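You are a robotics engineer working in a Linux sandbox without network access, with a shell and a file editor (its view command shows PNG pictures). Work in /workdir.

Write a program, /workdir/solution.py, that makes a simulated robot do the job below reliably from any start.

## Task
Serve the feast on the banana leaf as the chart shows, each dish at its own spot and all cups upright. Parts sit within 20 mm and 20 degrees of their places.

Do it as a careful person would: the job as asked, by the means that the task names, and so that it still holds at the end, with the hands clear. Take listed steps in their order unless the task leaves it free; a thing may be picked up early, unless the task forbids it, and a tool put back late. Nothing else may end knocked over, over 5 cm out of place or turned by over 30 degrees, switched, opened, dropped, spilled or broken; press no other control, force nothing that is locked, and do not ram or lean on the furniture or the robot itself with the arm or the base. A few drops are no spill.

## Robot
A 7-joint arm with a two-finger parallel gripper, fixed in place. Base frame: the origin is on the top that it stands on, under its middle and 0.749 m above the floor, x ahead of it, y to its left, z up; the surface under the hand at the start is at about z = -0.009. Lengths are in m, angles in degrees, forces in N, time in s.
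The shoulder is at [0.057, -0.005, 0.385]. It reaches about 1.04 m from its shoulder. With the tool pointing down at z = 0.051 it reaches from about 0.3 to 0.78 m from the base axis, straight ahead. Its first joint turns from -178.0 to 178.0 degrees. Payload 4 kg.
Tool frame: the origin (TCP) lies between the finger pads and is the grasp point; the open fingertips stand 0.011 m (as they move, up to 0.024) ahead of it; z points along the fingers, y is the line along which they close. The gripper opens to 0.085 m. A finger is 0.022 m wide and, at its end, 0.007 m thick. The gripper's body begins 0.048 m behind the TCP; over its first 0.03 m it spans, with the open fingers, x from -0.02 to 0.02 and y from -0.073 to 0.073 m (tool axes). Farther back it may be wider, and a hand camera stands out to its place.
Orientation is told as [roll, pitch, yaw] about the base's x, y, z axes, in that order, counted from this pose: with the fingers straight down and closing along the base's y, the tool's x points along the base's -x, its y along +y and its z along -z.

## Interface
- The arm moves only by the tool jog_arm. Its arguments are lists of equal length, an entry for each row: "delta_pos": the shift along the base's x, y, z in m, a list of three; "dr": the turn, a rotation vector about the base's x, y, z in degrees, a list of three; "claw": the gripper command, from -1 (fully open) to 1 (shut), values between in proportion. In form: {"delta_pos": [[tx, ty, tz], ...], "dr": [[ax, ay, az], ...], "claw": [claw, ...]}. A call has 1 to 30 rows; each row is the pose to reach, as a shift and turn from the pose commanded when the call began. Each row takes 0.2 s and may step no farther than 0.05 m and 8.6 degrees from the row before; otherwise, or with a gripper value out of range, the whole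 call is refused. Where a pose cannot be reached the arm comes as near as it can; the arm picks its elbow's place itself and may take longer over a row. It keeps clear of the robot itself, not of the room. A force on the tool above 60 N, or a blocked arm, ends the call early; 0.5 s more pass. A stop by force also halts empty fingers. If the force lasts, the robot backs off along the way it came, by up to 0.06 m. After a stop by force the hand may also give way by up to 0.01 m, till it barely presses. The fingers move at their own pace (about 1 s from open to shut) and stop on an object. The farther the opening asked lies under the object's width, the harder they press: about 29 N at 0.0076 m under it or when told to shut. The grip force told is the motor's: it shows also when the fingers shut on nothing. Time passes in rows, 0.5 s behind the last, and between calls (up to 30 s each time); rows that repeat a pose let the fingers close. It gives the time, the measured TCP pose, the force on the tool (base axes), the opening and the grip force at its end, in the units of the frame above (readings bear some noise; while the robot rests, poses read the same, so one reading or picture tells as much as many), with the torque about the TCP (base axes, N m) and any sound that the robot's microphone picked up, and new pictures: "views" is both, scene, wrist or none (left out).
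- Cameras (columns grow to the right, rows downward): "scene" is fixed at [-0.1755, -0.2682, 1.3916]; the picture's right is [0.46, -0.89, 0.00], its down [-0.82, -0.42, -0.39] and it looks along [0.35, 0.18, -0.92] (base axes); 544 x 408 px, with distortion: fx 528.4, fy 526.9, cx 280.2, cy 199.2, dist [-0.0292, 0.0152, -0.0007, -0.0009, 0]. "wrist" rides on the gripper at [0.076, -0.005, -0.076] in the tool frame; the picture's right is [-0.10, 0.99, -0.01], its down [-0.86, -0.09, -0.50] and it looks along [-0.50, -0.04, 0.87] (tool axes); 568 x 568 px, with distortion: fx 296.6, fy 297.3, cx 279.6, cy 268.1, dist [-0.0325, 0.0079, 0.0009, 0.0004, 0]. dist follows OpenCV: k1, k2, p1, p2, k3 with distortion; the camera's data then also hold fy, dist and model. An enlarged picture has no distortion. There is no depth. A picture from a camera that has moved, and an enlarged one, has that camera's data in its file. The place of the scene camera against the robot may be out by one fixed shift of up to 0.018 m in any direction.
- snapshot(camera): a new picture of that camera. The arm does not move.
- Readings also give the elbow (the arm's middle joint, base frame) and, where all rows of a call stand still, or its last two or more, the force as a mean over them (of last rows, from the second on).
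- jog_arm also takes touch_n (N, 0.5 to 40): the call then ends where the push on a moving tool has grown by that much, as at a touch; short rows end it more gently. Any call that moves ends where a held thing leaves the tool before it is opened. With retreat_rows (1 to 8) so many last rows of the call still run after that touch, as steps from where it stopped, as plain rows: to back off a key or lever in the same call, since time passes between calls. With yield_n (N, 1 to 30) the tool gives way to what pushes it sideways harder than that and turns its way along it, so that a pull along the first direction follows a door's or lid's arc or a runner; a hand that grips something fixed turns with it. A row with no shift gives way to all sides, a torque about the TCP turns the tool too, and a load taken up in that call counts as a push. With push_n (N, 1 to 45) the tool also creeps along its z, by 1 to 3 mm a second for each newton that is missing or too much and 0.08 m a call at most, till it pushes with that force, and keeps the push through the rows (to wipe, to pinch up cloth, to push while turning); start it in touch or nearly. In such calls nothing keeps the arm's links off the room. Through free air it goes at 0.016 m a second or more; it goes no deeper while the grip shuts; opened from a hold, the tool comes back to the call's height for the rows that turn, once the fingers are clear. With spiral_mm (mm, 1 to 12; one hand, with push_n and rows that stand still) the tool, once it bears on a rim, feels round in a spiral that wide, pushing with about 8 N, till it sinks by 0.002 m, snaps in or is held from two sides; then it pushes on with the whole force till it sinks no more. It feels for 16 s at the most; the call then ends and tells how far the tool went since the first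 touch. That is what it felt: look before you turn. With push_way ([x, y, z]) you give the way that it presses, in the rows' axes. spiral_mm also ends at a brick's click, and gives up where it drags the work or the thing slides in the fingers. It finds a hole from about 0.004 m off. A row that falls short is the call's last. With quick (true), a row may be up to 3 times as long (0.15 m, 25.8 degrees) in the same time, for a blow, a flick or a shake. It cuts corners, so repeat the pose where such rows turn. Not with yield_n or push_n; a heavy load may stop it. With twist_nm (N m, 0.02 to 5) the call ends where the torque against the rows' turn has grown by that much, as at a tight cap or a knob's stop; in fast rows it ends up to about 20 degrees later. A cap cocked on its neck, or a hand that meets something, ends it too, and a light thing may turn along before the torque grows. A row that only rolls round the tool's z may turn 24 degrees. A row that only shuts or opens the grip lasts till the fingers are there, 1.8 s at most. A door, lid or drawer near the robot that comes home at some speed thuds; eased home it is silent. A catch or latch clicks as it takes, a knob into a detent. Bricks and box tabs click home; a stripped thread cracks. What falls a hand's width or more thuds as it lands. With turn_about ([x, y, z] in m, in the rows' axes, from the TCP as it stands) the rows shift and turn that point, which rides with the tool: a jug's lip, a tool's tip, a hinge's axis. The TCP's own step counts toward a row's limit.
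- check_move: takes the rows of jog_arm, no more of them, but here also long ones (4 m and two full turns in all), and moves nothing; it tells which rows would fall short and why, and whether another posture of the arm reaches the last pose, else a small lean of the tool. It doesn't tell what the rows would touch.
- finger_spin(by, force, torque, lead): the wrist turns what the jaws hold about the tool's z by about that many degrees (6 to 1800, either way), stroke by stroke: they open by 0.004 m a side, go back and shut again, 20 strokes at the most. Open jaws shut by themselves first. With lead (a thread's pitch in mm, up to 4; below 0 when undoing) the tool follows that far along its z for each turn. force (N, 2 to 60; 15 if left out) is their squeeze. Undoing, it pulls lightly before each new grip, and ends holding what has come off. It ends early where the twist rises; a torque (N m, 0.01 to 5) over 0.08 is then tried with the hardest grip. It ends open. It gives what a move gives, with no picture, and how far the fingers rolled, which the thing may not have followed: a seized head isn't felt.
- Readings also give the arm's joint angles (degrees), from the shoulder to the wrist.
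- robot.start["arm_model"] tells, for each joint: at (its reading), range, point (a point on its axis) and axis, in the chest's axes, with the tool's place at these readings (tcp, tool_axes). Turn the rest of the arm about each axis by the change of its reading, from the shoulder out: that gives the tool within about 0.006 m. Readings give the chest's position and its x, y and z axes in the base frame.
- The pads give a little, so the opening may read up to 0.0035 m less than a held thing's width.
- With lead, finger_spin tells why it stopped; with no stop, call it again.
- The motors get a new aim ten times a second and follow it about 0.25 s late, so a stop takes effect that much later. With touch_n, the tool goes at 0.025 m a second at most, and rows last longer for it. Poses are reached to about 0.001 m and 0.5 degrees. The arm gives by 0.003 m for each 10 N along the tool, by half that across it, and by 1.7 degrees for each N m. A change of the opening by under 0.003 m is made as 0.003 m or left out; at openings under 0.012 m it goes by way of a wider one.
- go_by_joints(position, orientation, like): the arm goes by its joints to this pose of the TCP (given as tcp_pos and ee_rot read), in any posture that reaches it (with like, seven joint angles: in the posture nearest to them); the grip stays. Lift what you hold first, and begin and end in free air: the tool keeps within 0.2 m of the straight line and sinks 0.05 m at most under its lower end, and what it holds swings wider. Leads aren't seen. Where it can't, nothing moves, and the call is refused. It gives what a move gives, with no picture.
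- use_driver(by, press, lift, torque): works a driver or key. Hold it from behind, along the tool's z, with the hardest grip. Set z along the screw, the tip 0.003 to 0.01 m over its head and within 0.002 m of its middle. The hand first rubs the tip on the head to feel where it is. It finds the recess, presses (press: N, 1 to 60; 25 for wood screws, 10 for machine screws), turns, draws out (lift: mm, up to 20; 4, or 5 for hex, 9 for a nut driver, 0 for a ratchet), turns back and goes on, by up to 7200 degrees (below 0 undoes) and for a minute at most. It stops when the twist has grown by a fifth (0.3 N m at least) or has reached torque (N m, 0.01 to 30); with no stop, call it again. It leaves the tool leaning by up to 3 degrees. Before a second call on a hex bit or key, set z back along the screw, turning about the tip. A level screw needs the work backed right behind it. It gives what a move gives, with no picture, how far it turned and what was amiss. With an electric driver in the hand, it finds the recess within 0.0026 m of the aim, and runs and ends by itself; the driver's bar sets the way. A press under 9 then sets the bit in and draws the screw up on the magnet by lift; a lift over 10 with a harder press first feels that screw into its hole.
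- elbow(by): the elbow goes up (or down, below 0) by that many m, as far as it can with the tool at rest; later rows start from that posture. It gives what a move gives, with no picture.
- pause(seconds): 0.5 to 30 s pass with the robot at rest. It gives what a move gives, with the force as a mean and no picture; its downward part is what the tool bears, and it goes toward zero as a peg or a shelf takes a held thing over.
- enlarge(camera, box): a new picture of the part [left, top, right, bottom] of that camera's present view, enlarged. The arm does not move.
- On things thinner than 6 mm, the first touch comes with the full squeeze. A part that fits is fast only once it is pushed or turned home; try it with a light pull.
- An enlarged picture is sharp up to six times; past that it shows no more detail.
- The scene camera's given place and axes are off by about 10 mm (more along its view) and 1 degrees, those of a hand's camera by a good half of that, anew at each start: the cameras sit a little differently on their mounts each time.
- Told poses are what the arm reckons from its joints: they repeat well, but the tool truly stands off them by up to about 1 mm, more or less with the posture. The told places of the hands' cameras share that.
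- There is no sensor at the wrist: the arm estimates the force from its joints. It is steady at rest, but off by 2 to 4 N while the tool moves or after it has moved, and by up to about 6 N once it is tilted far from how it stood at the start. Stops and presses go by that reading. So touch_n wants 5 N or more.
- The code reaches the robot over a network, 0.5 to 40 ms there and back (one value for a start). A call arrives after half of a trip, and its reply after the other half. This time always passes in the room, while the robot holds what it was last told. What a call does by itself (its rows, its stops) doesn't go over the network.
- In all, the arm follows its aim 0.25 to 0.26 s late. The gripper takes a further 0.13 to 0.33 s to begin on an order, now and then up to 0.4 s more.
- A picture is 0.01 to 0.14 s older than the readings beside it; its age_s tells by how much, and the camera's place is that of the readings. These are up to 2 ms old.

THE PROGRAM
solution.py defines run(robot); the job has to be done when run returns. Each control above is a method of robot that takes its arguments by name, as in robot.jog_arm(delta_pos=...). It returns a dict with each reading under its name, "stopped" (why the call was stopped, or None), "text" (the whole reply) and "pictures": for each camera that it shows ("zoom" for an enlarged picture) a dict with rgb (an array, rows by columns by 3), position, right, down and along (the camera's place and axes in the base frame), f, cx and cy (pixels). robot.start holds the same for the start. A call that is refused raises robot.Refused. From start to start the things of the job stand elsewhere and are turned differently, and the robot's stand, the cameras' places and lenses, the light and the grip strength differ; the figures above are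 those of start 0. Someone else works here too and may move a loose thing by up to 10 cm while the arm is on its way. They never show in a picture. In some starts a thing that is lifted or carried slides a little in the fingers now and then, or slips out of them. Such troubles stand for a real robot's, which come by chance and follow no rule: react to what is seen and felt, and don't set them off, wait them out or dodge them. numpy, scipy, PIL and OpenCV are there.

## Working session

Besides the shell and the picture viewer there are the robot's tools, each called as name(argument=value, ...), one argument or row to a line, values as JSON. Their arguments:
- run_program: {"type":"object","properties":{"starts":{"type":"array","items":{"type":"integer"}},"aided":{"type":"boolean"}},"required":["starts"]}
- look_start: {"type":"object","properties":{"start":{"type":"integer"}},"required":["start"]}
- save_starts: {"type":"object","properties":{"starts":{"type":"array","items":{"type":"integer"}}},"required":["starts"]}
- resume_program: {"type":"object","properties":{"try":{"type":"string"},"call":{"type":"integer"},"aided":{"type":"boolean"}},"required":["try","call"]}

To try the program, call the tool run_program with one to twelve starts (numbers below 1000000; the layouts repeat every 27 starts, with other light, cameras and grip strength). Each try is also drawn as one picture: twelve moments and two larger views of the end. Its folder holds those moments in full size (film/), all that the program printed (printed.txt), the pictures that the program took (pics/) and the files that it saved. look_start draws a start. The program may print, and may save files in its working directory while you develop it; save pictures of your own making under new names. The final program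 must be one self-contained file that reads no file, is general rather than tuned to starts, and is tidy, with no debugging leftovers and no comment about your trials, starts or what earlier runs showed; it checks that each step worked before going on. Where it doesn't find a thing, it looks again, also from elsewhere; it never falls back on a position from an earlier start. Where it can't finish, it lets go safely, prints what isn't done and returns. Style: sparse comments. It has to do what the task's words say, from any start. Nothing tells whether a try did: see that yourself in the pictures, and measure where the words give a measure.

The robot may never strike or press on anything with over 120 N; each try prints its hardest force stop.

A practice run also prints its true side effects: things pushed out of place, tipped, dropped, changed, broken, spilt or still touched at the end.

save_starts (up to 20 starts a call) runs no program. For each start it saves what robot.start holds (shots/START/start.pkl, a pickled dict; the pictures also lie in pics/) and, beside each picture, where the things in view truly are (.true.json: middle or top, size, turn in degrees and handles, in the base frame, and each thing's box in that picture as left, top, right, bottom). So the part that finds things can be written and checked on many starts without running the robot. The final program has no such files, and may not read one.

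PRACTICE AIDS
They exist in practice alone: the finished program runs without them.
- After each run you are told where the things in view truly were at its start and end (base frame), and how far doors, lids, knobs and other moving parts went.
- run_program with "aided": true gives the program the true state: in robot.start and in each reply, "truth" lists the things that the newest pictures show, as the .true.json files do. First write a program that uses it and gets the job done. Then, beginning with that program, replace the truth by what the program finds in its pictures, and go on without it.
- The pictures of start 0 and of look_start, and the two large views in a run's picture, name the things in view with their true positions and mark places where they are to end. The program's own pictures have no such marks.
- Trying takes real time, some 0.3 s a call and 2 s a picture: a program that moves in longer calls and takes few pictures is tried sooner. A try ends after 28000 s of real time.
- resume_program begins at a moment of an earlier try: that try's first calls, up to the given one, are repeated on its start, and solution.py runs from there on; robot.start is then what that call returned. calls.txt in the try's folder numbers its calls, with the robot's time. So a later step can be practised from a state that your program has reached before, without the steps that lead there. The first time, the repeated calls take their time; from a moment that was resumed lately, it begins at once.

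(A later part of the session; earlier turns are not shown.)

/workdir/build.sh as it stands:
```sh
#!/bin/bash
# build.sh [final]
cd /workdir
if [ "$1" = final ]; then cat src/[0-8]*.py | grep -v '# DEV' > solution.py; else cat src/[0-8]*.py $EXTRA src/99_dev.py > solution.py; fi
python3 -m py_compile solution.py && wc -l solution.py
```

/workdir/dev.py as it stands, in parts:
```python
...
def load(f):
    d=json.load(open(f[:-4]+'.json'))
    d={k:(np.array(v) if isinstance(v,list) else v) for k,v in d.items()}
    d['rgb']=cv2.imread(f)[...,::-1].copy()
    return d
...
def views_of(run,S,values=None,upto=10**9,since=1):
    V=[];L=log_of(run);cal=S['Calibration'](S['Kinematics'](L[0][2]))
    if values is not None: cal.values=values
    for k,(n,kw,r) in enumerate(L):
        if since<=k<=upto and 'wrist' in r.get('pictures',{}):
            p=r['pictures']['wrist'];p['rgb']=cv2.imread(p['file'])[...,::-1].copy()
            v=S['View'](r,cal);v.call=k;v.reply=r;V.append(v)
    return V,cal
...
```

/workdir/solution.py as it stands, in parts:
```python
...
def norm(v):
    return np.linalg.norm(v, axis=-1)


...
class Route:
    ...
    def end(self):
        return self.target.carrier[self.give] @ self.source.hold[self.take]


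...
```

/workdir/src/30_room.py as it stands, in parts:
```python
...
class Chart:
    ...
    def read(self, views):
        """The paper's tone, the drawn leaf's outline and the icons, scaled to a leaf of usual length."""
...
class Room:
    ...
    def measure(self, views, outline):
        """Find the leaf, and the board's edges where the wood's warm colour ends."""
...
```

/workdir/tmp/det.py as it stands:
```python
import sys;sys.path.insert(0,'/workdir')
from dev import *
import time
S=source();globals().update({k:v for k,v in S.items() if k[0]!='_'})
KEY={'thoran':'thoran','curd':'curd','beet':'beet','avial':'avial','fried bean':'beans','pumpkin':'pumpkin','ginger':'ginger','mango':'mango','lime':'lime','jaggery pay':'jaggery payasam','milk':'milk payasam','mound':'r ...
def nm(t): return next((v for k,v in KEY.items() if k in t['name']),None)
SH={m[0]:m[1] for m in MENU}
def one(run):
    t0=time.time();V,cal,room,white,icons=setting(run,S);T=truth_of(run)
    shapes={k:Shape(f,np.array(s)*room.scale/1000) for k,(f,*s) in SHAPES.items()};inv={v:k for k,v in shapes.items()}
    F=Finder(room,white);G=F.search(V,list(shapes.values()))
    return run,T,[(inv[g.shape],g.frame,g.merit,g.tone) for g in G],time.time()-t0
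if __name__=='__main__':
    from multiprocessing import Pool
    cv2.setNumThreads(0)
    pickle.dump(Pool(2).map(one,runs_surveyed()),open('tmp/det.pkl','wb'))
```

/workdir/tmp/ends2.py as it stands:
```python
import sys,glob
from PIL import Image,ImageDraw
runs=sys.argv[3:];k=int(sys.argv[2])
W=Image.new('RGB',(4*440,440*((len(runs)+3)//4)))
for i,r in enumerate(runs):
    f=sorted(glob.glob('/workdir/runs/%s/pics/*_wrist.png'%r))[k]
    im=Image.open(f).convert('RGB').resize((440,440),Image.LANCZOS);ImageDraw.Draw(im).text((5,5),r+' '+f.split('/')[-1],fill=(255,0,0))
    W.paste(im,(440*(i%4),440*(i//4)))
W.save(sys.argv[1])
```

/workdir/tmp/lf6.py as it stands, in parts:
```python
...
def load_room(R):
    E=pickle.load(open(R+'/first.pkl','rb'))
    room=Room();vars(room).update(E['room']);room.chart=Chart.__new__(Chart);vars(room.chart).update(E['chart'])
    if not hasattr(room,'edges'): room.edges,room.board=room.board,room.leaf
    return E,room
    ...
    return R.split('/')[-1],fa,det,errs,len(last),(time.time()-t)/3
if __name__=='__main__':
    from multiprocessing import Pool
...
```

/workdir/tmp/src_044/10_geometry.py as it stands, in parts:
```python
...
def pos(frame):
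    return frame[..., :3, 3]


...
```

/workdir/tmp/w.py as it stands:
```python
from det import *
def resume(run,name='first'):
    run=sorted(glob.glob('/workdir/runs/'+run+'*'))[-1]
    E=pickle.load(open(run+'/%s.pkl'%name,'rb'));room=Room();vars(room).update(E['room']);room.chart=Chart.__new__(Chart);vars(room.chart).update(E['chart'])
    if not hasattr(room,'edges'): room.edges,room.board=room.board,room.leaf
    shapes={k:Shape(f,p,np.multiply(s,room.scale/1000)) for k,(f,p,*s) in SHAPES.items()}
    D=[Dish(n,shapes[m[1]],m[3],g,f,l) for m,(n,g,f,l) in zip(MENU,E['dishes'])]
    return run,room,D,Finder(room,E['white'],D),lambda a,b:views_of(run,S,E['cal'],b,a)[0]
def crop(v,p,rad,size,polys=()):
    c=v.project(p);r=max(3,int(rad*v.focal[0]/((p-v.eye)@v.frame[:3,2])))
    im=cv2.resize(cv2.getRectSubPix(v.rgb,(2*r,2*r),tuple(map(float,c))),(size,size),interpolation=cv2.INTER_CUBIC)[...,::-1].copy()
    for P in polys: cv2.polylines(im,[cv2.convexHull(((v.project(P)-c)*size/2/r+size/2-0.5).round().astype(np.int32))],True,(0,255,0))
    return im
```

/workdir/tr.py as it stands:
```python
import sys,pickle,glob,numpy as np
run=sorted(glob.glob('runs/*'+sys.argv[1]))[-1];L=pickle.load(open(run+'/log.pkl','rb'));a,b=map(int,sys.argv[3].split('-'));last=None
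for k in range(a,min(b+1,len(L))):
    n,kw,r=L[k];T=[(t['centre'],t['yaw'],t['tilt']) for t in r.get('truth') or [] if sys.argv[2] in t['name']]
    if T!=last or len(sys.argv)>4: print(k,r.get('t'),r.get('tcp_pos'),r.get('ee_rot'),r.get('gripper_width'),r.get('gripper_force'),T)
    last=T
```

run_program(
  starts=[829,352,358,360],
  aided=true,
)

```text
start 829: the program ran to its end; ended at 1014 s after 433 calls; force stops 0; side effects: none; picture: runs/049_start829/film.png
truly, at the start (base frame, m): thoran cup middle [0.421, 0.083, 0.021], turned -179.0 degrees; curd relish cup middle [0.532, 0.06, 0.02], turned 66.0 degrees; beetroot relish cup middle [0.288, -0.342, 0.022], turned 157.0 degrees; avial cup middle [0.065, -0.245, 0.02], turned 49.0 degrees; fried bean cup middle [0.042, -0.313, 0.02], turned -30.0 degrees; pumpkin curry cup middle [0.607, 0.103, 0.02], turned -50.0 degrees; ginger pickle cup middle [0.141, -0.356, 0.017], turned 21.0 degrees; mango pickle cup middle [0.192, -0.215, 0.019], turned -83.0 degrees; lime pickle cup middle [0.443, 0.286, 0.017], turned -9.0 degrees; jaggery payasam tumbler middle [0.519, -0.017, 0.034], turned -36.0 degrees; milk payasam tumbler middle [-0.025, -0.277, 0.033], turned 76.0 degrees; red rice mound middle [0.423, 0.23, 0.024], turned 176.0 degrees; red rice mound middle [0.498, 0.175, 0.024], turned 63.0 degrees; small pappadam middle [0.185, -0.489, 0.015], turned -172.0 degrees; rice fritter middle [0.716, 0.164, 0.008], turned 172.0 degrees; jaggery banana chunk middle [0.624, 0.157, 0.014], turned -50.0 degrees
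truly, at the end (base frame, m): thoran cup middle [0.35, -0.252, 0.022], turned 136.0 degrees; curd relish cup middle [0.432, -0.148, 0.022], turned 76.0 degrees; beetroot relish cup middle [0.391, -0.201, 0.022], turned 178.0 degrees; avial cup middle [0.311, -0.302, 0.022], turned 12.0 degrees; fried bean cup middle [0.299, -0.209, 0.022], turned 22.0 degrees; pumpkin curry cup middle [0.257, -0.259, 0.022], turned -112.0 degrees; ginger pickle cup middle [0.492, -0.045, 0.019], turned 69.0 degrees; mango pickle cup middle [0.471, -0.102, 0.019], turned -33.0 degrees; lime pickle cup middle [0.427, -0.063, 0.019], turned -96.0 degrees; jaggery payasam tumbler middle [0.172, -0.196, 0.035], turned 1.0 degrees; milk payasam tumbler middle [0.215, -0.14, 0.035], turned 141.0 degrees; red rice mound middle [0.324, -0.046, 0.026], turned 132.0 degrees; red rice mound middle [0.282, -0.098, 0.026], turned 16.0 degrees; small pappadam middle [0.354, 0.022, 0.017], turned -92.0 degrees; rice fritter middle [0.36, -0.129, 0.021], turned 130.0 degrees; jaggery banana chunk middle [0.486, 0.011, 0.016], turned 51.0 degrees
DEV shove avial 3
The leaf has moved by 21 mm; serving where it lies now.
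The feast is served.

start 352: the program ran to its end; ended at 1162 s after 463 calls; force stops 0; side effects: none; picture: runs/049_start352/film.png
truly, at the start (base frame, m): thoran cup middle [0.257, -0.3, 0.023], turned 129.0 degrees; curd relish cup middle [0.415, 0.243, 0.025], turned -131.0 degrees; beetroot relish cup middle [0.565, -0.195, 0.023], turned -19.0 degrees; avial cup middle [0.302, 0.307, 0.023], turned -33.0 degrees; fried bean cup middle [0.497, 0.426, 0.023], turned -77.0 degrees; pumpkin curry cup middle [0.465, -0.345, 0.023], turned 126.0 degrees; ginger pickle cup middle [0.256, 0.418, 0.02], turned 33.0 degrees; mango pickle cup middle [0.323, -0.147, 0.022], turned -59.0 degrees; lime pickle cup middle [0.365, -0.331, 0.02], turned 141.0 degrees; jaggery payasam tumbler middle [0.341, 0.39, 0.036], turned 65.0 degrees; red rice mound middle [0.206, 0.302, 0.026], turned -76.0 degrees; red rice mound middle [0.383, 0.136, 0.028], turned -15.0 degrees; small pappadam middle [0.248, -0.217, 0.018], turned -140.0 degrees; rice fritter middle [0.334, 0.235, 0.024], turned -35.0 degrees; jaggery banana chunk middle [0.452, 0.518, 0.006], turned 38.0 degrees; small banana middle [0.382, -0.194, 0.021], turned 76.0 degrees
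truly, at the end (base frame, m): thoran cup middle [0.458, -0.017, 0.025], turned -166.0 degrees; curd relish cup middle [0.459, 0.111, 0.025], turned -165.0 degrees; beetroot relish cup middle [0.462, 0.047, 0.025], turned -51.0 degrees; avial cup middle [0.46, -0.082, 0.025], turned -80.0 degrees; fried bean cup middle [0.395, -0.017, 0.025], turned -136.0 degrees; pumpkin curry cup middle [0.394, -0.081, 0.025], turned 156.0 degrees; ginger pickle cup middle [0.442, 0.226, 0.022], turned 6.0 degrees; mango pickle cup middle [0.46, 0.17, 0.022], turned -13.0 degrees; lime pickle cup middle [0.405, 0.171, 0.022], turned -141.0 degrees; jaggery payasam tumbler middle [0.287, -0.08, 0.037], turned -1.0 degrees; milk payasam tumbler middle [0.288, -0.017, 0.037], turned -15.0 degrees; red rice mound middle [0.313, 0.056, 0.028], turned -129.0 degrees; red rice mound middle [0.314, 0.124, 0.028], turned -21.0 degrees; small pappadam middle [0.296, 0.194, 0.02], turned -48.0 degrees; rice fritter middle [0.391, 0.079, 0.024], turned -65.0 degrees; jaggery banana chunk middle [0.4, 0.265, 0.019], turned -1.0 degrees
DEV shove thoran 5
The leaf has moved by 44 mm; serving where it lies now.
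The feast is served.

start 358: the program ran to its end; ended at 890 s after 399 calls; force stops 0; side effects: none; picture: runs/049_start358/film.png
truly, at the start (base frame, m): thoran cup middle [0.179, -0.213, 0.02], turned -36.0 degrees; curd relish cup middle [0.712, 0.078, 0.02], turned 48.0 degrees; beetroot relish cup middle [0.232, -0.06, 0.022], turned 59.0 degrees; avial cup middle [0.169, -0.122, 0.02], turned 55.0 degrees; fried bean cup middle [0.642, 0.145, 0.02], turned 38.0 degrees; pumpkin curry cup middle [0.781, 0.135, 0.02], turned 63.0 degrees; ginger pickle cup middle [0.642, 0.336, 0.017], turned -44.0 degrees; mango pickle cup middle [0.31, -0.099, 0.019], turned -154.0 degrees; lime pickle cup middle [0.728, 0.262, 0.017], turned -156.0 degrees; jaggery payasam tumbler middle [0.858, 0.163, 0.034], turned -165.0 degrees; milk payasam tumbler middle [0.293, -0.418, 0.034], turned 51.0 degrees; red rice mound middle [0.655, 0.0, 0.026], turned -163.0 degrees; red rice mound middle [0.71, 0.182, 0.023], turned 134.0 degrees; small pappadam middle [0.351, -0.268, 0.016], turned 19.0 degrees; rice fritter middle [0.228, -0.282, 0.019], turned 20.0 degrees; jaggery banana chunk middle [0.59, 0.12, 0.015], turned 145.0 degrees
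truly, at the end (base frame, m): thoran cup middle [0.438, -0.202, 0.022], turned 77.0 degrees; curd relish cup middle [0.548, -0.113, 0.022], turned 89.0 degrees; beetroot relish cup middle [0.493, -0.156, 0.022], turned 129.0 degrees; avial cup middle [0.386, -0.246, 0.022], turned -83.0 degrees; fried bean cup middle [0.392, -0.145, 0.022], turned 23.0 degrees; pumpkin curry cup middle [0.338, -0.191, 0.022], turned -7.0 degrees; ginger pickle cup middle [0.634, -0.015, 0.019], turned -82.0 degrees; mango pickle cup middle [0.599, -0.072, 0.019], turned -114.0 degrees; lime pickle cup middle [0.562, -0.022, 0.019], turned 144.0 degrees; jaggery payasam tumbler middle [0.263, -0.098, 0.036], turned -142.0 degrees; milk payasam tumbler middle [0.318, -0.054, 0.036], turned 56.0 degrees; red rice mound middle [0.458, 0.023, 0.026], turned -154.0 degrees; red rice mound middle [0.398, -0.023, 0.026], turned 112.0 degrees; small pappadam middle [0.503, 0.087, 0.016], turned 57.0 degrees; rice fritter middle [0.473, -0.074, 0.021], turned 63.0 degrees; jaggery banana chunk middle [0.639, 0.047, 0.015], turned 39.0 degrees
The curd slipped out; looking for it again.
The feast is served.

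start 360: the program ran to its end; ended at 1593 s after 666 calls; force stops 0; side effects: none; picture: runs/049_start360/film.png
truly, at the start (base frame, m): thoran cup middle [0.347, 0.29, 0.025], turned -148.0 degrees; curd relish cup middle [0.214, 0.187, 0.025], turned 72.0 degrees; beetroot relish cup middle [0.566, -0.332, 0.025], turned -94.0 degrees; avial cup middle [0.294, 0.202, 0.025], turned -25.0 degrees; fried bean cup middle [0.255, -0.23, 0.027], turned -25.0 degrees; pumpkin curry cup middle [0.408, 0.2, 0.025], turned -147.0 degrees; ginger pickle cup middle [0.309, -0.312, 0.022], turned 121.0 degrees; mango pickle cup middle [0.456, -0.357, 0.022], turned -117.0 degrees; lime pickle cup middle [0.134, 0.338, 0.022], turned -53.0 degrees; jaggery payasam tumbler middle [0.307, 0.129, 0.041], turned 66.0 degrees; milk payasam tumbler middle [0.418, -0.546, 0.022], turned -179.0 degrees; red rice mound middle [0.34, -0.445, 0.029], turned 81.0 degrees; red rice mound middle [0.274, 0.267, 0.029], turned -122.0 degrees; small pappadam middle [0.22, -0.516, 0.012], turned -6.0 degrees; rice fritter middle [0.404, 0.069, 0.026], turned -31.0 degrees; jaggery banana chunk middle [0.202, 0.298, 0.019], turned 162.0 degrees
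truly, at the end (base frame, m): thoran cup middle [0.446, -0.157, 0.027], turned 74.0 degrees; curd relish cup middle [0.433, -0.021, 0.027], turned 126.0 degrees; beetroot relish cup middle [0.441, -0.089, 0.027], turned -77.0 degrees; avial cup middle [0.45, -0.226, 0.027], turned -91.0 degrees; fried bean cup middle [0.376, -0.164, 0.027], turned -1.0 degrees; pumpkin curry cup middle [0.382, -0.231, 0.027], turned 150.0 degrees; ginger pickle cup middle [0.403, 0.099, 0.024], turned -176.0 degrees; mango pickle cup middle [0.428, 0.042, 0.024], turned -64.0 degrees; lime pickle cup middle [0.369, 0.038, 0.024], turned -123.0 degrees; jaggery payasam tumbler middle [0.268, -0.24, 0.041], turned -32.0 degrees; milk payasam tumbler middle [0.264, -0.171, 0.041], turned -54.0 degrees; red rice mound middle [0.282, -0.093, 0.031], turned 113.0 degrees; red rice mound middle [0.277, -0.022, 0.031], turned -180.0 degrees; small pappadam middle [0.251, 0.051, 0.021], turned 81.0 degrees; rice fritter middle [0.363, -0.061, 0.026], turned -58.0 degrees; jaggery banana chunk middle [0.357, 0.136, 0.021], turned 95.0 degrees
No hold on the chunk; looking for it again.
The feast is served.
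```

```bash
cd /workdir; python3 ev.py 049; grep -h "LEAF\|SHOVE" runs/049*/dev.txt; python3 tmp/ends2.py tmp/e1.png -5 $(cd runs; ls -d 049_*); grep -v "leaf edge\|travel\|feel\|found\|check\|route " runs/049_start360/dev.txt | cut -c1-120 | awk 'NR>24' | head -90
```

```text
049_start352 464 calls 1162.1 s {'held': 21, 'no route': 1, 'parked at': 1}
    mm 2.1 beet | tilt 0.0 thoran | yaw 0.1 chunk | DEV shove thoran 5
The leaf has moved by 44 mm; serving where it lies now.
The feast is served.
049_start358 400 calls 889.8 s {'held': 20, 'CARRY STOP': 1, 'SLIPPED': 1, 'recover': 2}
    mm 4.4 avial | tilt 0.0 banana* | yaw 0.2 chunk | The curd slipped out; looking for it again.
The feast is served.
049_start360 667 calls 1593.2 s {'held': 28, 'recover': 7, 'resurvey': 1, 'PICK FAILED': 1, 'no route': 6, 'parked at': 5}
    mm 2.0 milk payasam | tilt 0.0 thoran | yaw 0.5 banana* | No hold on the chunk; looking for it again.
The feast is served.
049_start829 434 calls 1013.8 s {'held': 19}
    mm 5.2 jaggery payasam | tilt 0.0 banana* | yaw 0.6 banana* | DEV shove avial 3
The leaf has moved by 21 mm; serving where it lies now.
The feast is served.
[137 399s] DEV SHOVE thoran 5 8 12 20
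[176 477s] LEAF [-0.0429  0.0095  0.    ] -1.6880902114725191
[89 243s] DEV SHOVE avial 3 5 11 17
[131 318s] LEAF [-0.0201  0.0072  0.    ] 0.03328065344475649
[202 688s] recover jaggery payasam 0.27
[207 712s] recover jaggery payasam 0.4
[213 779s] stray jaggery payasam [ 0.3231 -0.2072  0.0435] [0.58 0.44 0.69] 0.35
[213 779s] stray jaggery payasam [ 0.3806 -0.2478  0.0311] [-1.   -0.05  0.03] 0.33
[213 779s] stray jaggery payasam [ 0.3523 -0.1867  0.0463] [-0.52 -0.38  0.76] 0.28
[213 779s] resurvey ['jaggery payasam']
[231 831s] --- serve thoran 0 [0.345  0.2879 0.0246]
[236 845s] held thoran 0.0522 -4.0 -1.1 15.4
[242 860s] --- serve beet 0 [ 0.5648 -0.3327  0.0246]
[248 874s] held beet 0.0522 -4.0 -1.4 17.2
[254 886s] --- serve curd 0 [0.2148 0.1859 0.0246]
[260 899s] held curd 0.0522 -4.0 -0.5 26.5
[266 910s] --- serve mango 0 [ 0.4566 -0.3572  0.0215]
[272 930s] held mango 0.0379 -4.0 -0.6 27.8
[278 943s] --- serve ginger 0 [ 0.309  -0.3114  0.0215]
[284 959s] held ginger 0.0379 -4.0 -0.6 26.1
[290 971s] recover banana 0.27
[295 981s] --- serve lime 0 [0.1343 0.3366 0.0215]
[301 996s] held lime 0.0379 -4.0 -0.3 29.9
[307 1010s] --- serve chunk 0 [0.2014 0.2981 0.0184]
[322 1025s] PICK FAILED chunk None 0.014 (np.float64(0.0007250731001055534), np.float64(0.005273472535150659))
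[324 1026s] recover chunk 0.27
[329 1036s] --- serve chunk 1 [0.2179 0.2024 0.0184]
[334 1048s] held chunk 0.0205 -4.0 -0.9 32.1
[340 1058s] --- serve pumpkin 0 [0.4078 0.1994 0.0246]
[345 1072s] held pumpkin 0.0522 -4.0 -0.5 33.1
[351 1086s] --- serve chunk 0 [ 0.5303 -0.4498  0.0184]
[356 1100s] held chunk 0.0205 -4.0 -0.9 31.9
[363 1116s] --- serve rice 0 [ 0.3392 -0.4451  0.0281]
[390 1141s] held rice 0.0577 -1.7 -1.7 0.5
[402 1156s] --- serve rice 0 [0.2729 0.2663 0.0281]
[431 1184s] held rice 0.0577 -1.4 -1.4 0.6
[443 1198s] --- serve milk payasam 0 [ 0.4174 -0.5466  0.022 ]
[443 1198s] --- serve jaggery payasam 3 [ 0.3432 -0.1951  0.04  ]
[443 1199s] --- park? pappadam False
[465 1225s] held pappadam 0.0597 -1.4 -0.8 1.5
[477 1240s] parked at [ 0.2499 -0.4191  0.0189] [0. 0. 1.]
[477 1240s] --- serve milk payasam 0 [ 0.4174 -0.5466  0.022 ]
[477 1240s] --- serve jaggery payasam 3 [ 0.3432 -0.1951  0.04  ]
[477 1241s] --- park? milk payasam False
[482 1256s] held milk payasam 0.0482 -4.0 -1.0 30.1
[489 1270s] parked at [ 0.5041 -0.399   0.0333] [-0.9986 -0.0534  0.    ]
[489 1270s] --- serve milk payasam 1 [ 0.5042 -0.3988  0.0333]
[494 1280s] held milk payasam 0.0482 -4.0 -1.4 25.1
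[500 1294s] --- serve jaggery payasam 3 [ 0.3421 -0.1944  0.04  ]
[500 1295s] --- park? jaggery payasam False
[500 1296s] --- make room jaggery payasam beans
[500 1296s] --- park? beans False
[505 1309s] held beans 0.0522 -4.0 -1.1 25.5
[511 1319s] parked at [ 0.3959 -0.3624  0.0246] [0. 0. 1.]
[511 1319s] --- park? jaggery payasam False
[517 1332s] held jaggery payasam 0.0482 -4.0 -1.0 31.1
[523 1343s] parked at [0.3026 0.2471 0.038 ] [0. 0. 1.]
[523 1343s] --- serve beans 2 [ 0.3968 -0.3613  0.0246]
[529 1355s] held beans 0.0522 -4.0 -1.1 28.9
[535 1366s] --- serve jaggery payasam 7 [0.3037 0.2464 0.038 ]
[540 1382s] held jaggery payasam 0.0482 -4.0 -0.7 40.2
[547 1401s] --- make room pappadam banana
[547 1401s] --- park? banana False
[565 1427s] held banana 0.0277 -1.1 -0.5 1.4
[577 1441s] parked at [0.2876 0.246  0.0229] [0. 0. 1.]
[577 1441s] --- serve pappadam 4 [ 0.2496 -0.4196  0.0189]
[607 1483s] held pappadam 0.0597 -1.8 -0.8 2.1
[620 1506s] --- serve banana 2 [0.289  0.2461 0.0229]
[637 1525s] held banana 0.0277 -0.2 -0.5 0.7
[663 1585s] face 0.001 0.001 [ 0.01   -0.0082  0.9999]
[665 1589s] face 0.0009 0.0011 [ 0.0119 -0.007   0.9999]
[666 1590s] end cpu 346.166682522
```

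View /workdir/tmp/e1.png

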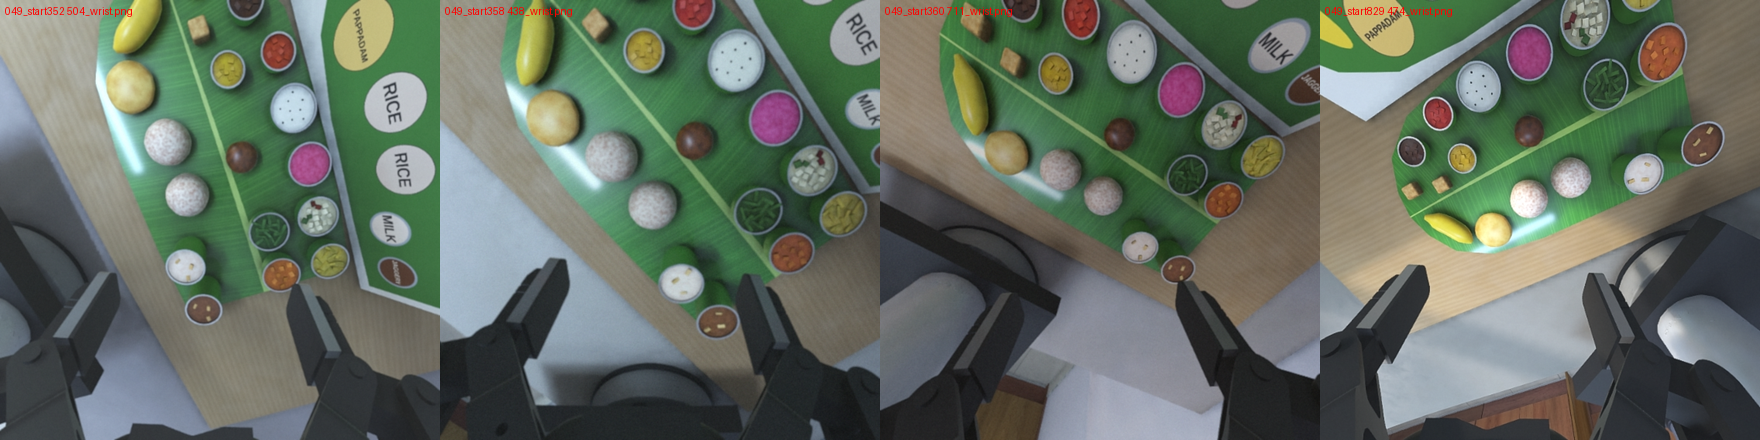

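```bash
cd /workdir && grep -n "jaggery" runs/049_start360/dev.txt | cut -c1-140 | head -24; python3 tr.py 049_start360 "jaggery pay" 1-240 2>&1 | cut -c1-170 | awk '{k=$0; sub(/^[0-9]+ /,"",k)} {print}' | head -5; python3 - <<'E'
import pickle
L=pickle.load(open('/workdir/runs/049_start360/log.pkl','rb'));last=None
for k,(n,kw,r) in enumerate(L[:240]):
    for t in r.get('truth') or []:
        if 'jaggery pay' in t['name'] and t['centre']!=last: last=t['centre'];print(k,last,t['tilt'],'tcp',r['tcp_pos'],r['gripper_force'])
L=pickle.load(open('/workdir/runs/049_start358/log.pkl','rb'));last=None
for k,(n,kw,r) in enumerate(L):
    for t in r.get('truth') or []:
        if 'curd' in t['name'] and t['centre']!=last: last=t['centre'];print('358',k,last,t['tilt'],'tcp',r['tcp_pos'],r['gripper_force'])
E
```

```text
29:[41 123s] found jaggery payasam [0.3063 0.1299 0.04  ] 0.96 0.34 [-0.01 -0.01  1.  ]
61:[99 335s] --- serve jaggery payasam 0 [0.3077 0.1277 0.04  ]
66:[104 348s] held jaggery payasam 0.0482 -4.0 -0.7 33.8
68:[110 362s] check jaggery payasam 0.99 0.91 0.0079 [0.04 0.07 0.14]
70:[110 363s] recover jaggery payasam 0.27
73:[115 386s] recover jaggery payasam 0.4
77:[121 446s] stray jaggery payasam [ 0.3407 -0.1935  0.0408] [-0.12 -0.1   0.99] 0.41
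82:[133 510s] found jaggery payasam [ 0.3379 -0.1951  0.0409] 1.0 0.44 [ 0. -0.  1.]
83:[133 510s] stray jaggery payasam [ 0.3197 -0.2094  0.0475] [0.48 0.36 0.8 ] 0.27
84:[133 510s] stray jaggery payasam [ 0.3805 -0.2477  0.0318] [-1.   -0.06  0.02] 0.23
93:[162 569s] --- serve jaggery payasam 1 [ 0.3379 -0.1951  0.04  ]
97:[164 576s] check jaggery payasam 1.0 0.92 0.0046 [-0.07 -0.04  0.14]
100:[167 580s] held jaggery payasam 0.0482 -4.0 -1.4 30.9
102:[173 591s] check jaggery payasam 0.99 0.9 0.0064 [-0.08 -0.02  0.14]
111:[185 641s] found jaggery payasam [ 0.3335 -0.2036  0.0409] 0.99 0.19 [-0.    0.01  1.  ]
113:[185 641s] recover jaggery payasam 0.27
116:[191 662s] found jaggery payasam [ 0.3431 -0.1949  0.041 ] 0.99 0.28 [-0.01 -0.    1.  ]
117:[191 662s] --- serve jaggery payasam 2 [ 0.3431 -0.1949  0.04  ]
122:[196 673s] held jaggery payasam 0.0482 -4.0 -1.4 25.6
124:[202 687s] check jaggery payasam 0.99 0.92 0.0084 [-0.07 -0.04  0.14]
126:[202 688s] recover jaggery payasam 0.27
129:[207 712s] recover jaggery payasam 0.4
133:[213 779s] stray jaggery payasam [ 0.3231 -0.2072  0.0435] [0.58 0.44 0.69] 0.35
134:[213 779s] stray jaggery payasam [ 0.3806 -0.2478  0.0311] [-1.   -0.05  0.03] 0.33
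1 1.5 [0.2832, 0.3071, 0.4207] [0.2, -0.1, -0.1] 0.0851 0.1 [([0.307, 0.129, 0.041], 66.0, 0)]
104 281.5 [0.3067, 0.1287, 0.0512] [0.3, -0.2, -44.9] 0.0475 33.8 [([0.306, 0.129, 0.041], 66.0, 0)]
105 283.0 [0.3082, 0.1277, 0.1023] [-0.2, -0.1, -44.9] 0.0475 33.5 [([0.308, 0.128, 0.091], 66.0, 0)]
106 288.5 [0.2672, -0.2402, 0.1011] [0.1, -0.1, -114.5] 0.0475 34.5 [([0.267, -0.24, 0.091], -3.0, 0)]
107 292.0 [0.2688, -0.2409, 0.0512] [0.1, 0.0, -114.7] 0.0475 33.6 [([0.269, -0.24, 0.04], -3.0, 0)]
0 [0.307, 0.129, 0.041] 0 tcp [0.3364, 0.3792, 0.2422] 0.1
104 [0.306, 0.129, 0.041] 0 tcp [0.3067, 0.1287, 0.0512] 33.8
105 [0.308, 0.128, 0.091] 0 tcp [0.3082, 0.1277, 0.1023] 33.5
106 [0.267, -0.24, 0.091] 0 tcp [0.2672, -0.2402, 0.1011] 34.5
107 [0.269, -0.24, 0.04] 0 tcp [0.2688, -0.2409, 0.0512] 33.6
108 [0.27, -0.239, 0.04] 0 tcp [0.2687, -0.2409, 0.0511] 0.0
109 [0.274, -0.237, 0.04] 0 tcp [0.2676, -0.2396, 0.112] 0.0
110 [0.275, -0.236, 0.04] 0 tcp [0.2677, -0.2395, 0.1116] 0.1
111 [0.287, -0.228, 0.04] 0 tcp [0.2281, -0.2281, 0.2115] 0.0
112 [0.298, -0.221, 0.04] 0 tcp [0.1858, -0.2085, 0.2255] 0.0
113 [0.299, -0.22, 0.04] 0 tcp [0.1858, -0.2084, 0.2255] 0.0
114 [0.311, -0.212, 0.04] 0 tcp [0.2558, -0.1483, 0.2227] 0.0
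115 [0.312, -0.211, 0.04] 0 tcp [0.2558, -0.1484, 0.2228] 0.0
116 [0.326, -0.203, 0.04] 0 tcp [0.1623, -0.2289, 0.3517] 0.0
117 [0.327, -0.202, 0.04] 0 tcp [0.1624, -0.2287, 0.3517] 0.1
118 [0.339, -0.195, 0.04] 0 tcp [0.2965, -0.2038, 0.3653] 0.1
144 [0.34, -0.195, 0.04] 0 tcp [0.4356, -0.2517, 0.0407] 0.2
145 [0.34, -0.194, 0.04] 0 tcp [0.4356, -0.2517, 0.0407] 0.0
146 [0.341, -0.194, 0.04] 0 tcp [0.4356, -0.2517, 0.0407] 0.1
149 [0.342, -0.194, 0.04] 0 tcp [0.4356, -0.2517, 0.0407] 1.7
160 [0.342, -0.193, 0.04] 0 tcp [0.2904, 0.1151, 0.0403] 0.2
167 [0.342, -0.194, 0.04] 0 tcp [0.3422, -0.1939, 0.0518] 30.9
168 [0.338, -0.195, 0.09] 1 tcp [0.3374, -0.1951, 0.1018] 30.6
169 [0.267, -0.24, 0.09] 0 tcp [0.2671, -0.2399, 0.1016] 30.2
170 [0.269, -0.241, 0.041] 0 tcp [0.2691, -0.2406, 0.0516] 30.8
171 [0.271, -0.24, 0.04] 0 tcp [0.2691, -0.2407, 0.0517] 0.1
172 [0.273, -0.238, 0.04] 0 tcp [0.2688, -0.2413, 0.1119] 0.0
173 [0.275, -0.237, 0.04] 0 tcp [0.2684, -0.2409, 0.1114] 0.0
174 [0.288, -0.229, 0.04] 0 tcp [0.2928, 0.201, 0.1092] 0.1
175 [0.289, -0.228, 0.04] 0 tcp [0.2929, 0.2007, 0.1091] 0.0
176 [0.291, -0.227, 0.04] 0 tcp [0.2942, 0.2013, 0.1091] 0.0
177 [0.3, -0.222, 0.04] 0 tcp [0.2941, 0.2021, 0.0354] 0.0
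178 [0.303, -0.22, 0.04] 0 tcp [0.2941, 0.2019, 0.0356] 25.1
179 [0.306, -0.218, 0.04] 0 tcp [0.293, 0.2007, 0.0883] 25.0
180 [0.314, -0.213, 0.04] 0 tcp [0.4264, 0.031, 0.0857] 25.4
181 [0.32, -0.209, 0.04] 0 tcp [0.4501, -0.2249, 0.0874] 25.1
182 [0.326, -0.206, 0.04] 0 tcp [0.4509, -0.2265, 0.0376] 26.1
183 [0.327, -0.205, 0.04] 0 tcp [0.4508, -0.2263, 0.0365] 0.2
184 [0.33, -0.203, 0.04] 0 tcp [0.4501, -0.2254, 0.111] 0.1
185 [0.332, -0.202, 0.04] 0 tcp [0.4501, -0.2255, 0.111] 0.0
186 [0.338, -0.199, 0.04] 0 tcp [0.4505, -0.2261, 0.3798] 0.1
187 [0.344, -0.195, 0.04] 0 tcp [0.3259, -0.2712, 0.3806] 0.1
196 [0.343, -0.195, 0.04] 0 tcp [0.3431, -0.1953, 0.0507] 25.6
197 [0.343, -0.195, 0.092] 0 tcp [0.3431, -0.195, 0.1019] 24.9
198 [0.269, -0.24, 0.091] 0 tcp [0.2687, -0.2406, 0.1014] 25.2
199 [0.268, -0.24, 0.041] 0 tcp [0.268, -0.2406, 0.051] 25.0
200 [0.27, -0.239, 0.04] 0 tcp [0.2679, -0.2405, 0.051] 0.0
201 [0.273, -0.237, 0.04] 0 tcp [0.2682, -0.2401, 0.1121] 0.1
202 [0.275, -0.236, 0.04] 0 tcp [0.268, -0.2402, 0.1116] 0.0
203 [0.285, -0.229, 0.04] 0 tcp [0.2268, -0.2276, 0.2124] 0.0
204 [0.294, -0.224, 0.04] 0 tcp [0.186, -0.2084, 0.2256] 0.1
205 [0.296, -0.223, 0.04] 0 tcp [0.186, -0.2083, 0.2255] 0.2
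206 [0.308, -0.216, 0.04] 0 tcp [0.2558, -0.1481, 0.222] 0.0
207 [0.309, -0.215, 0.04] 0 tcp [0.2556, -0.1484, 0.2225] 0.0
208 [0.321, -0.207, 0.04] 0 tcp [0.1621, -0.2289, 0.3516] 0.1
209 [0.323, -0.206, 0.04] 0 tcp [0.1621, -0.229, 0.3516] 0.1
210 [0.333, -0.2, 0.04] 0 tcp [0.2965, -0.2039, 0.3658] 0.0
211 [0.334, -0.2, 0.04] 0 tcp [0.2964, -0.2039, 0.3659] 0.0
212 [0.343, -0.194, 0.04] 0 tcp [0.2712, -0.0904, 0.3324] 0.0
239 [0.343, -0.194, 0.041] 0 tcp [0.4457, -0.1576, 0.0377] 16.3
358 0 [0.712, 0.078, 0.02] 0 tcp [0.3903, -0.3815, 0.2749] 0.0
358 202 [0.71, 0.077, 0.071] 0 tcp [0.71, 0.0769, 0.0813] 12.5
358 203 [0.697, 0.053, 0.02] 0 tcp [0.6764, 0.0096, 0.0832] 0.1
358 217 [0.697, 0.052, 0.02] 0 tcp [0.6977, 0.0522, 0.0298] 14.6
358 218 [0.696, 0.052, 0.072] 1 tcp [0.6964, 0.0522, 0.0818] 14.8
358 219 [0.547, -0.112, 0.072] 0 tcp [0.5466, -0.1121, 0.0816] 14.6
358 220 [0.548, -0.113, 0.022] 1 tcp [0.5478, -0.1126, 0.032] 14.8
```

```bash
cd /workdir; python3 - <<'E'
import pickle,glob,numpy as np,collections
n=0
for f in sorted(glob.glob('/workdir/runs/*/end.pkl')):
    L=pickle.load(open(f[:-7]+'log.pkl','rb'));last={};C=collections.Counter()
    if not L[0][2].get('truth'): continue
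    n+=1
    for k,(_,kw,r) in enumerate(L):
        for t in r.get('truth') or []:
            if 'mound' in t['name'] or 'chunk' in t['name'] or 'centre' not in t: continue
            p=np.array(t['centre']);q=last.get(t['name']);last[t['name']]=p
            if q is not None and 0.0025<np.linalg.norm(p-q)<0.02 and np.linalg.norm(p-r['tcp_pos'])>0.1: C[t['name']]+=1
    if C and max(C.values())>2: print(f.split('/')[-2],dict(C))
print(n,'aided runs')
E
./build.sh final; awk 'length>120' solution.py | wc -l; grep -n -i "note(\|keep(\|DEV\|PEEK\|pickle\|open(" solution.py; python3 -m pyflakes solution.py 2>&1 | head; grep -n "#" solution.py | grep -v "# ---" | cut -c1-150
```

```text
049_start360 {'jaggery payasam tumbler': 21}
80 aided runs
2072 solution.py
0
python3.13: No module named pyflakes
13:PIVOT = np.array([0.06, 0.0, 0.0])  # foot of the arm's first axis
14:POST = np.array([-0.057, 0.17, 0.0])  # foot of the scene camera's post
15:DOWN = np.diag([1.0, -1.0, -1.0])  # fingers down, camera toward +x
19:TALLEST = 0.06  # no dish stands higher over the leaf
666:# Form; the grip force that holds it, in N; its size for a leaf of usual length, in mm.
672:# Name, shape, and the tones of the icon and of the food, against white paper.
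692:# The two pale curries differ most in that one has red and green bits in it.
705:        self.flattest = 0.9 if form == 'cube' else 1.15  # how far from plumb the fingers may come to it
843:    garnish: float = 0.0  # from -1 (plain) to 1
1623:    # A cup that slides down must leave the fingers before it can scrape along and catch the leaf's edge.
1838:        self.load = None  # the dish between the fingers, with its pose against the tool
```

```bash
cd /workdir/tmp && cat > lf9.py <<'E'
from lf6 import load_room
from w import *
def go(R):
    E,room=load_room(R);old=room.leaf;sc=room.scale;ed=list(room.edges)
    V=views_of(R,S,E['cal'],E['call'],1)[0][:18]
    room.measure(V,room.chart.read(V)[1])
    return R.split('/')[-1],np.r_[1000*(pos(room.leaf)-pos(old)),100*(room.scale/sc-1),1000*np.abs(np.subtract(ed,room.edges)).max()]
if __name__=='__main__':
    from multiprocessing import Pool
    cv2.setNumThreads(0)
    runs={f.split('/')[-2][4:]:os.path.dirname(f) for f in sorted(glob.glob('/workdir/runs/0[234]*/first.pkl')) if '043' not in f and '049' not in f}
    R=Pool(2).map(go,list(runs.values()));A=np.array([r[1] for r in R]);print(len(R),abs(A).max(0),A.mean(0))
E
python3 lf9.py
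```

```text
59 [0.0863 0.4932 0.2201 0.2514 2.    ] [-0.0056 -0.0113 -0.0148  0.003   0.1017]
```

```bash
cd /workdir && cp solution.py tmp/final_050.py && cp -r src tmp/src_050
```

```text
(no output)
```

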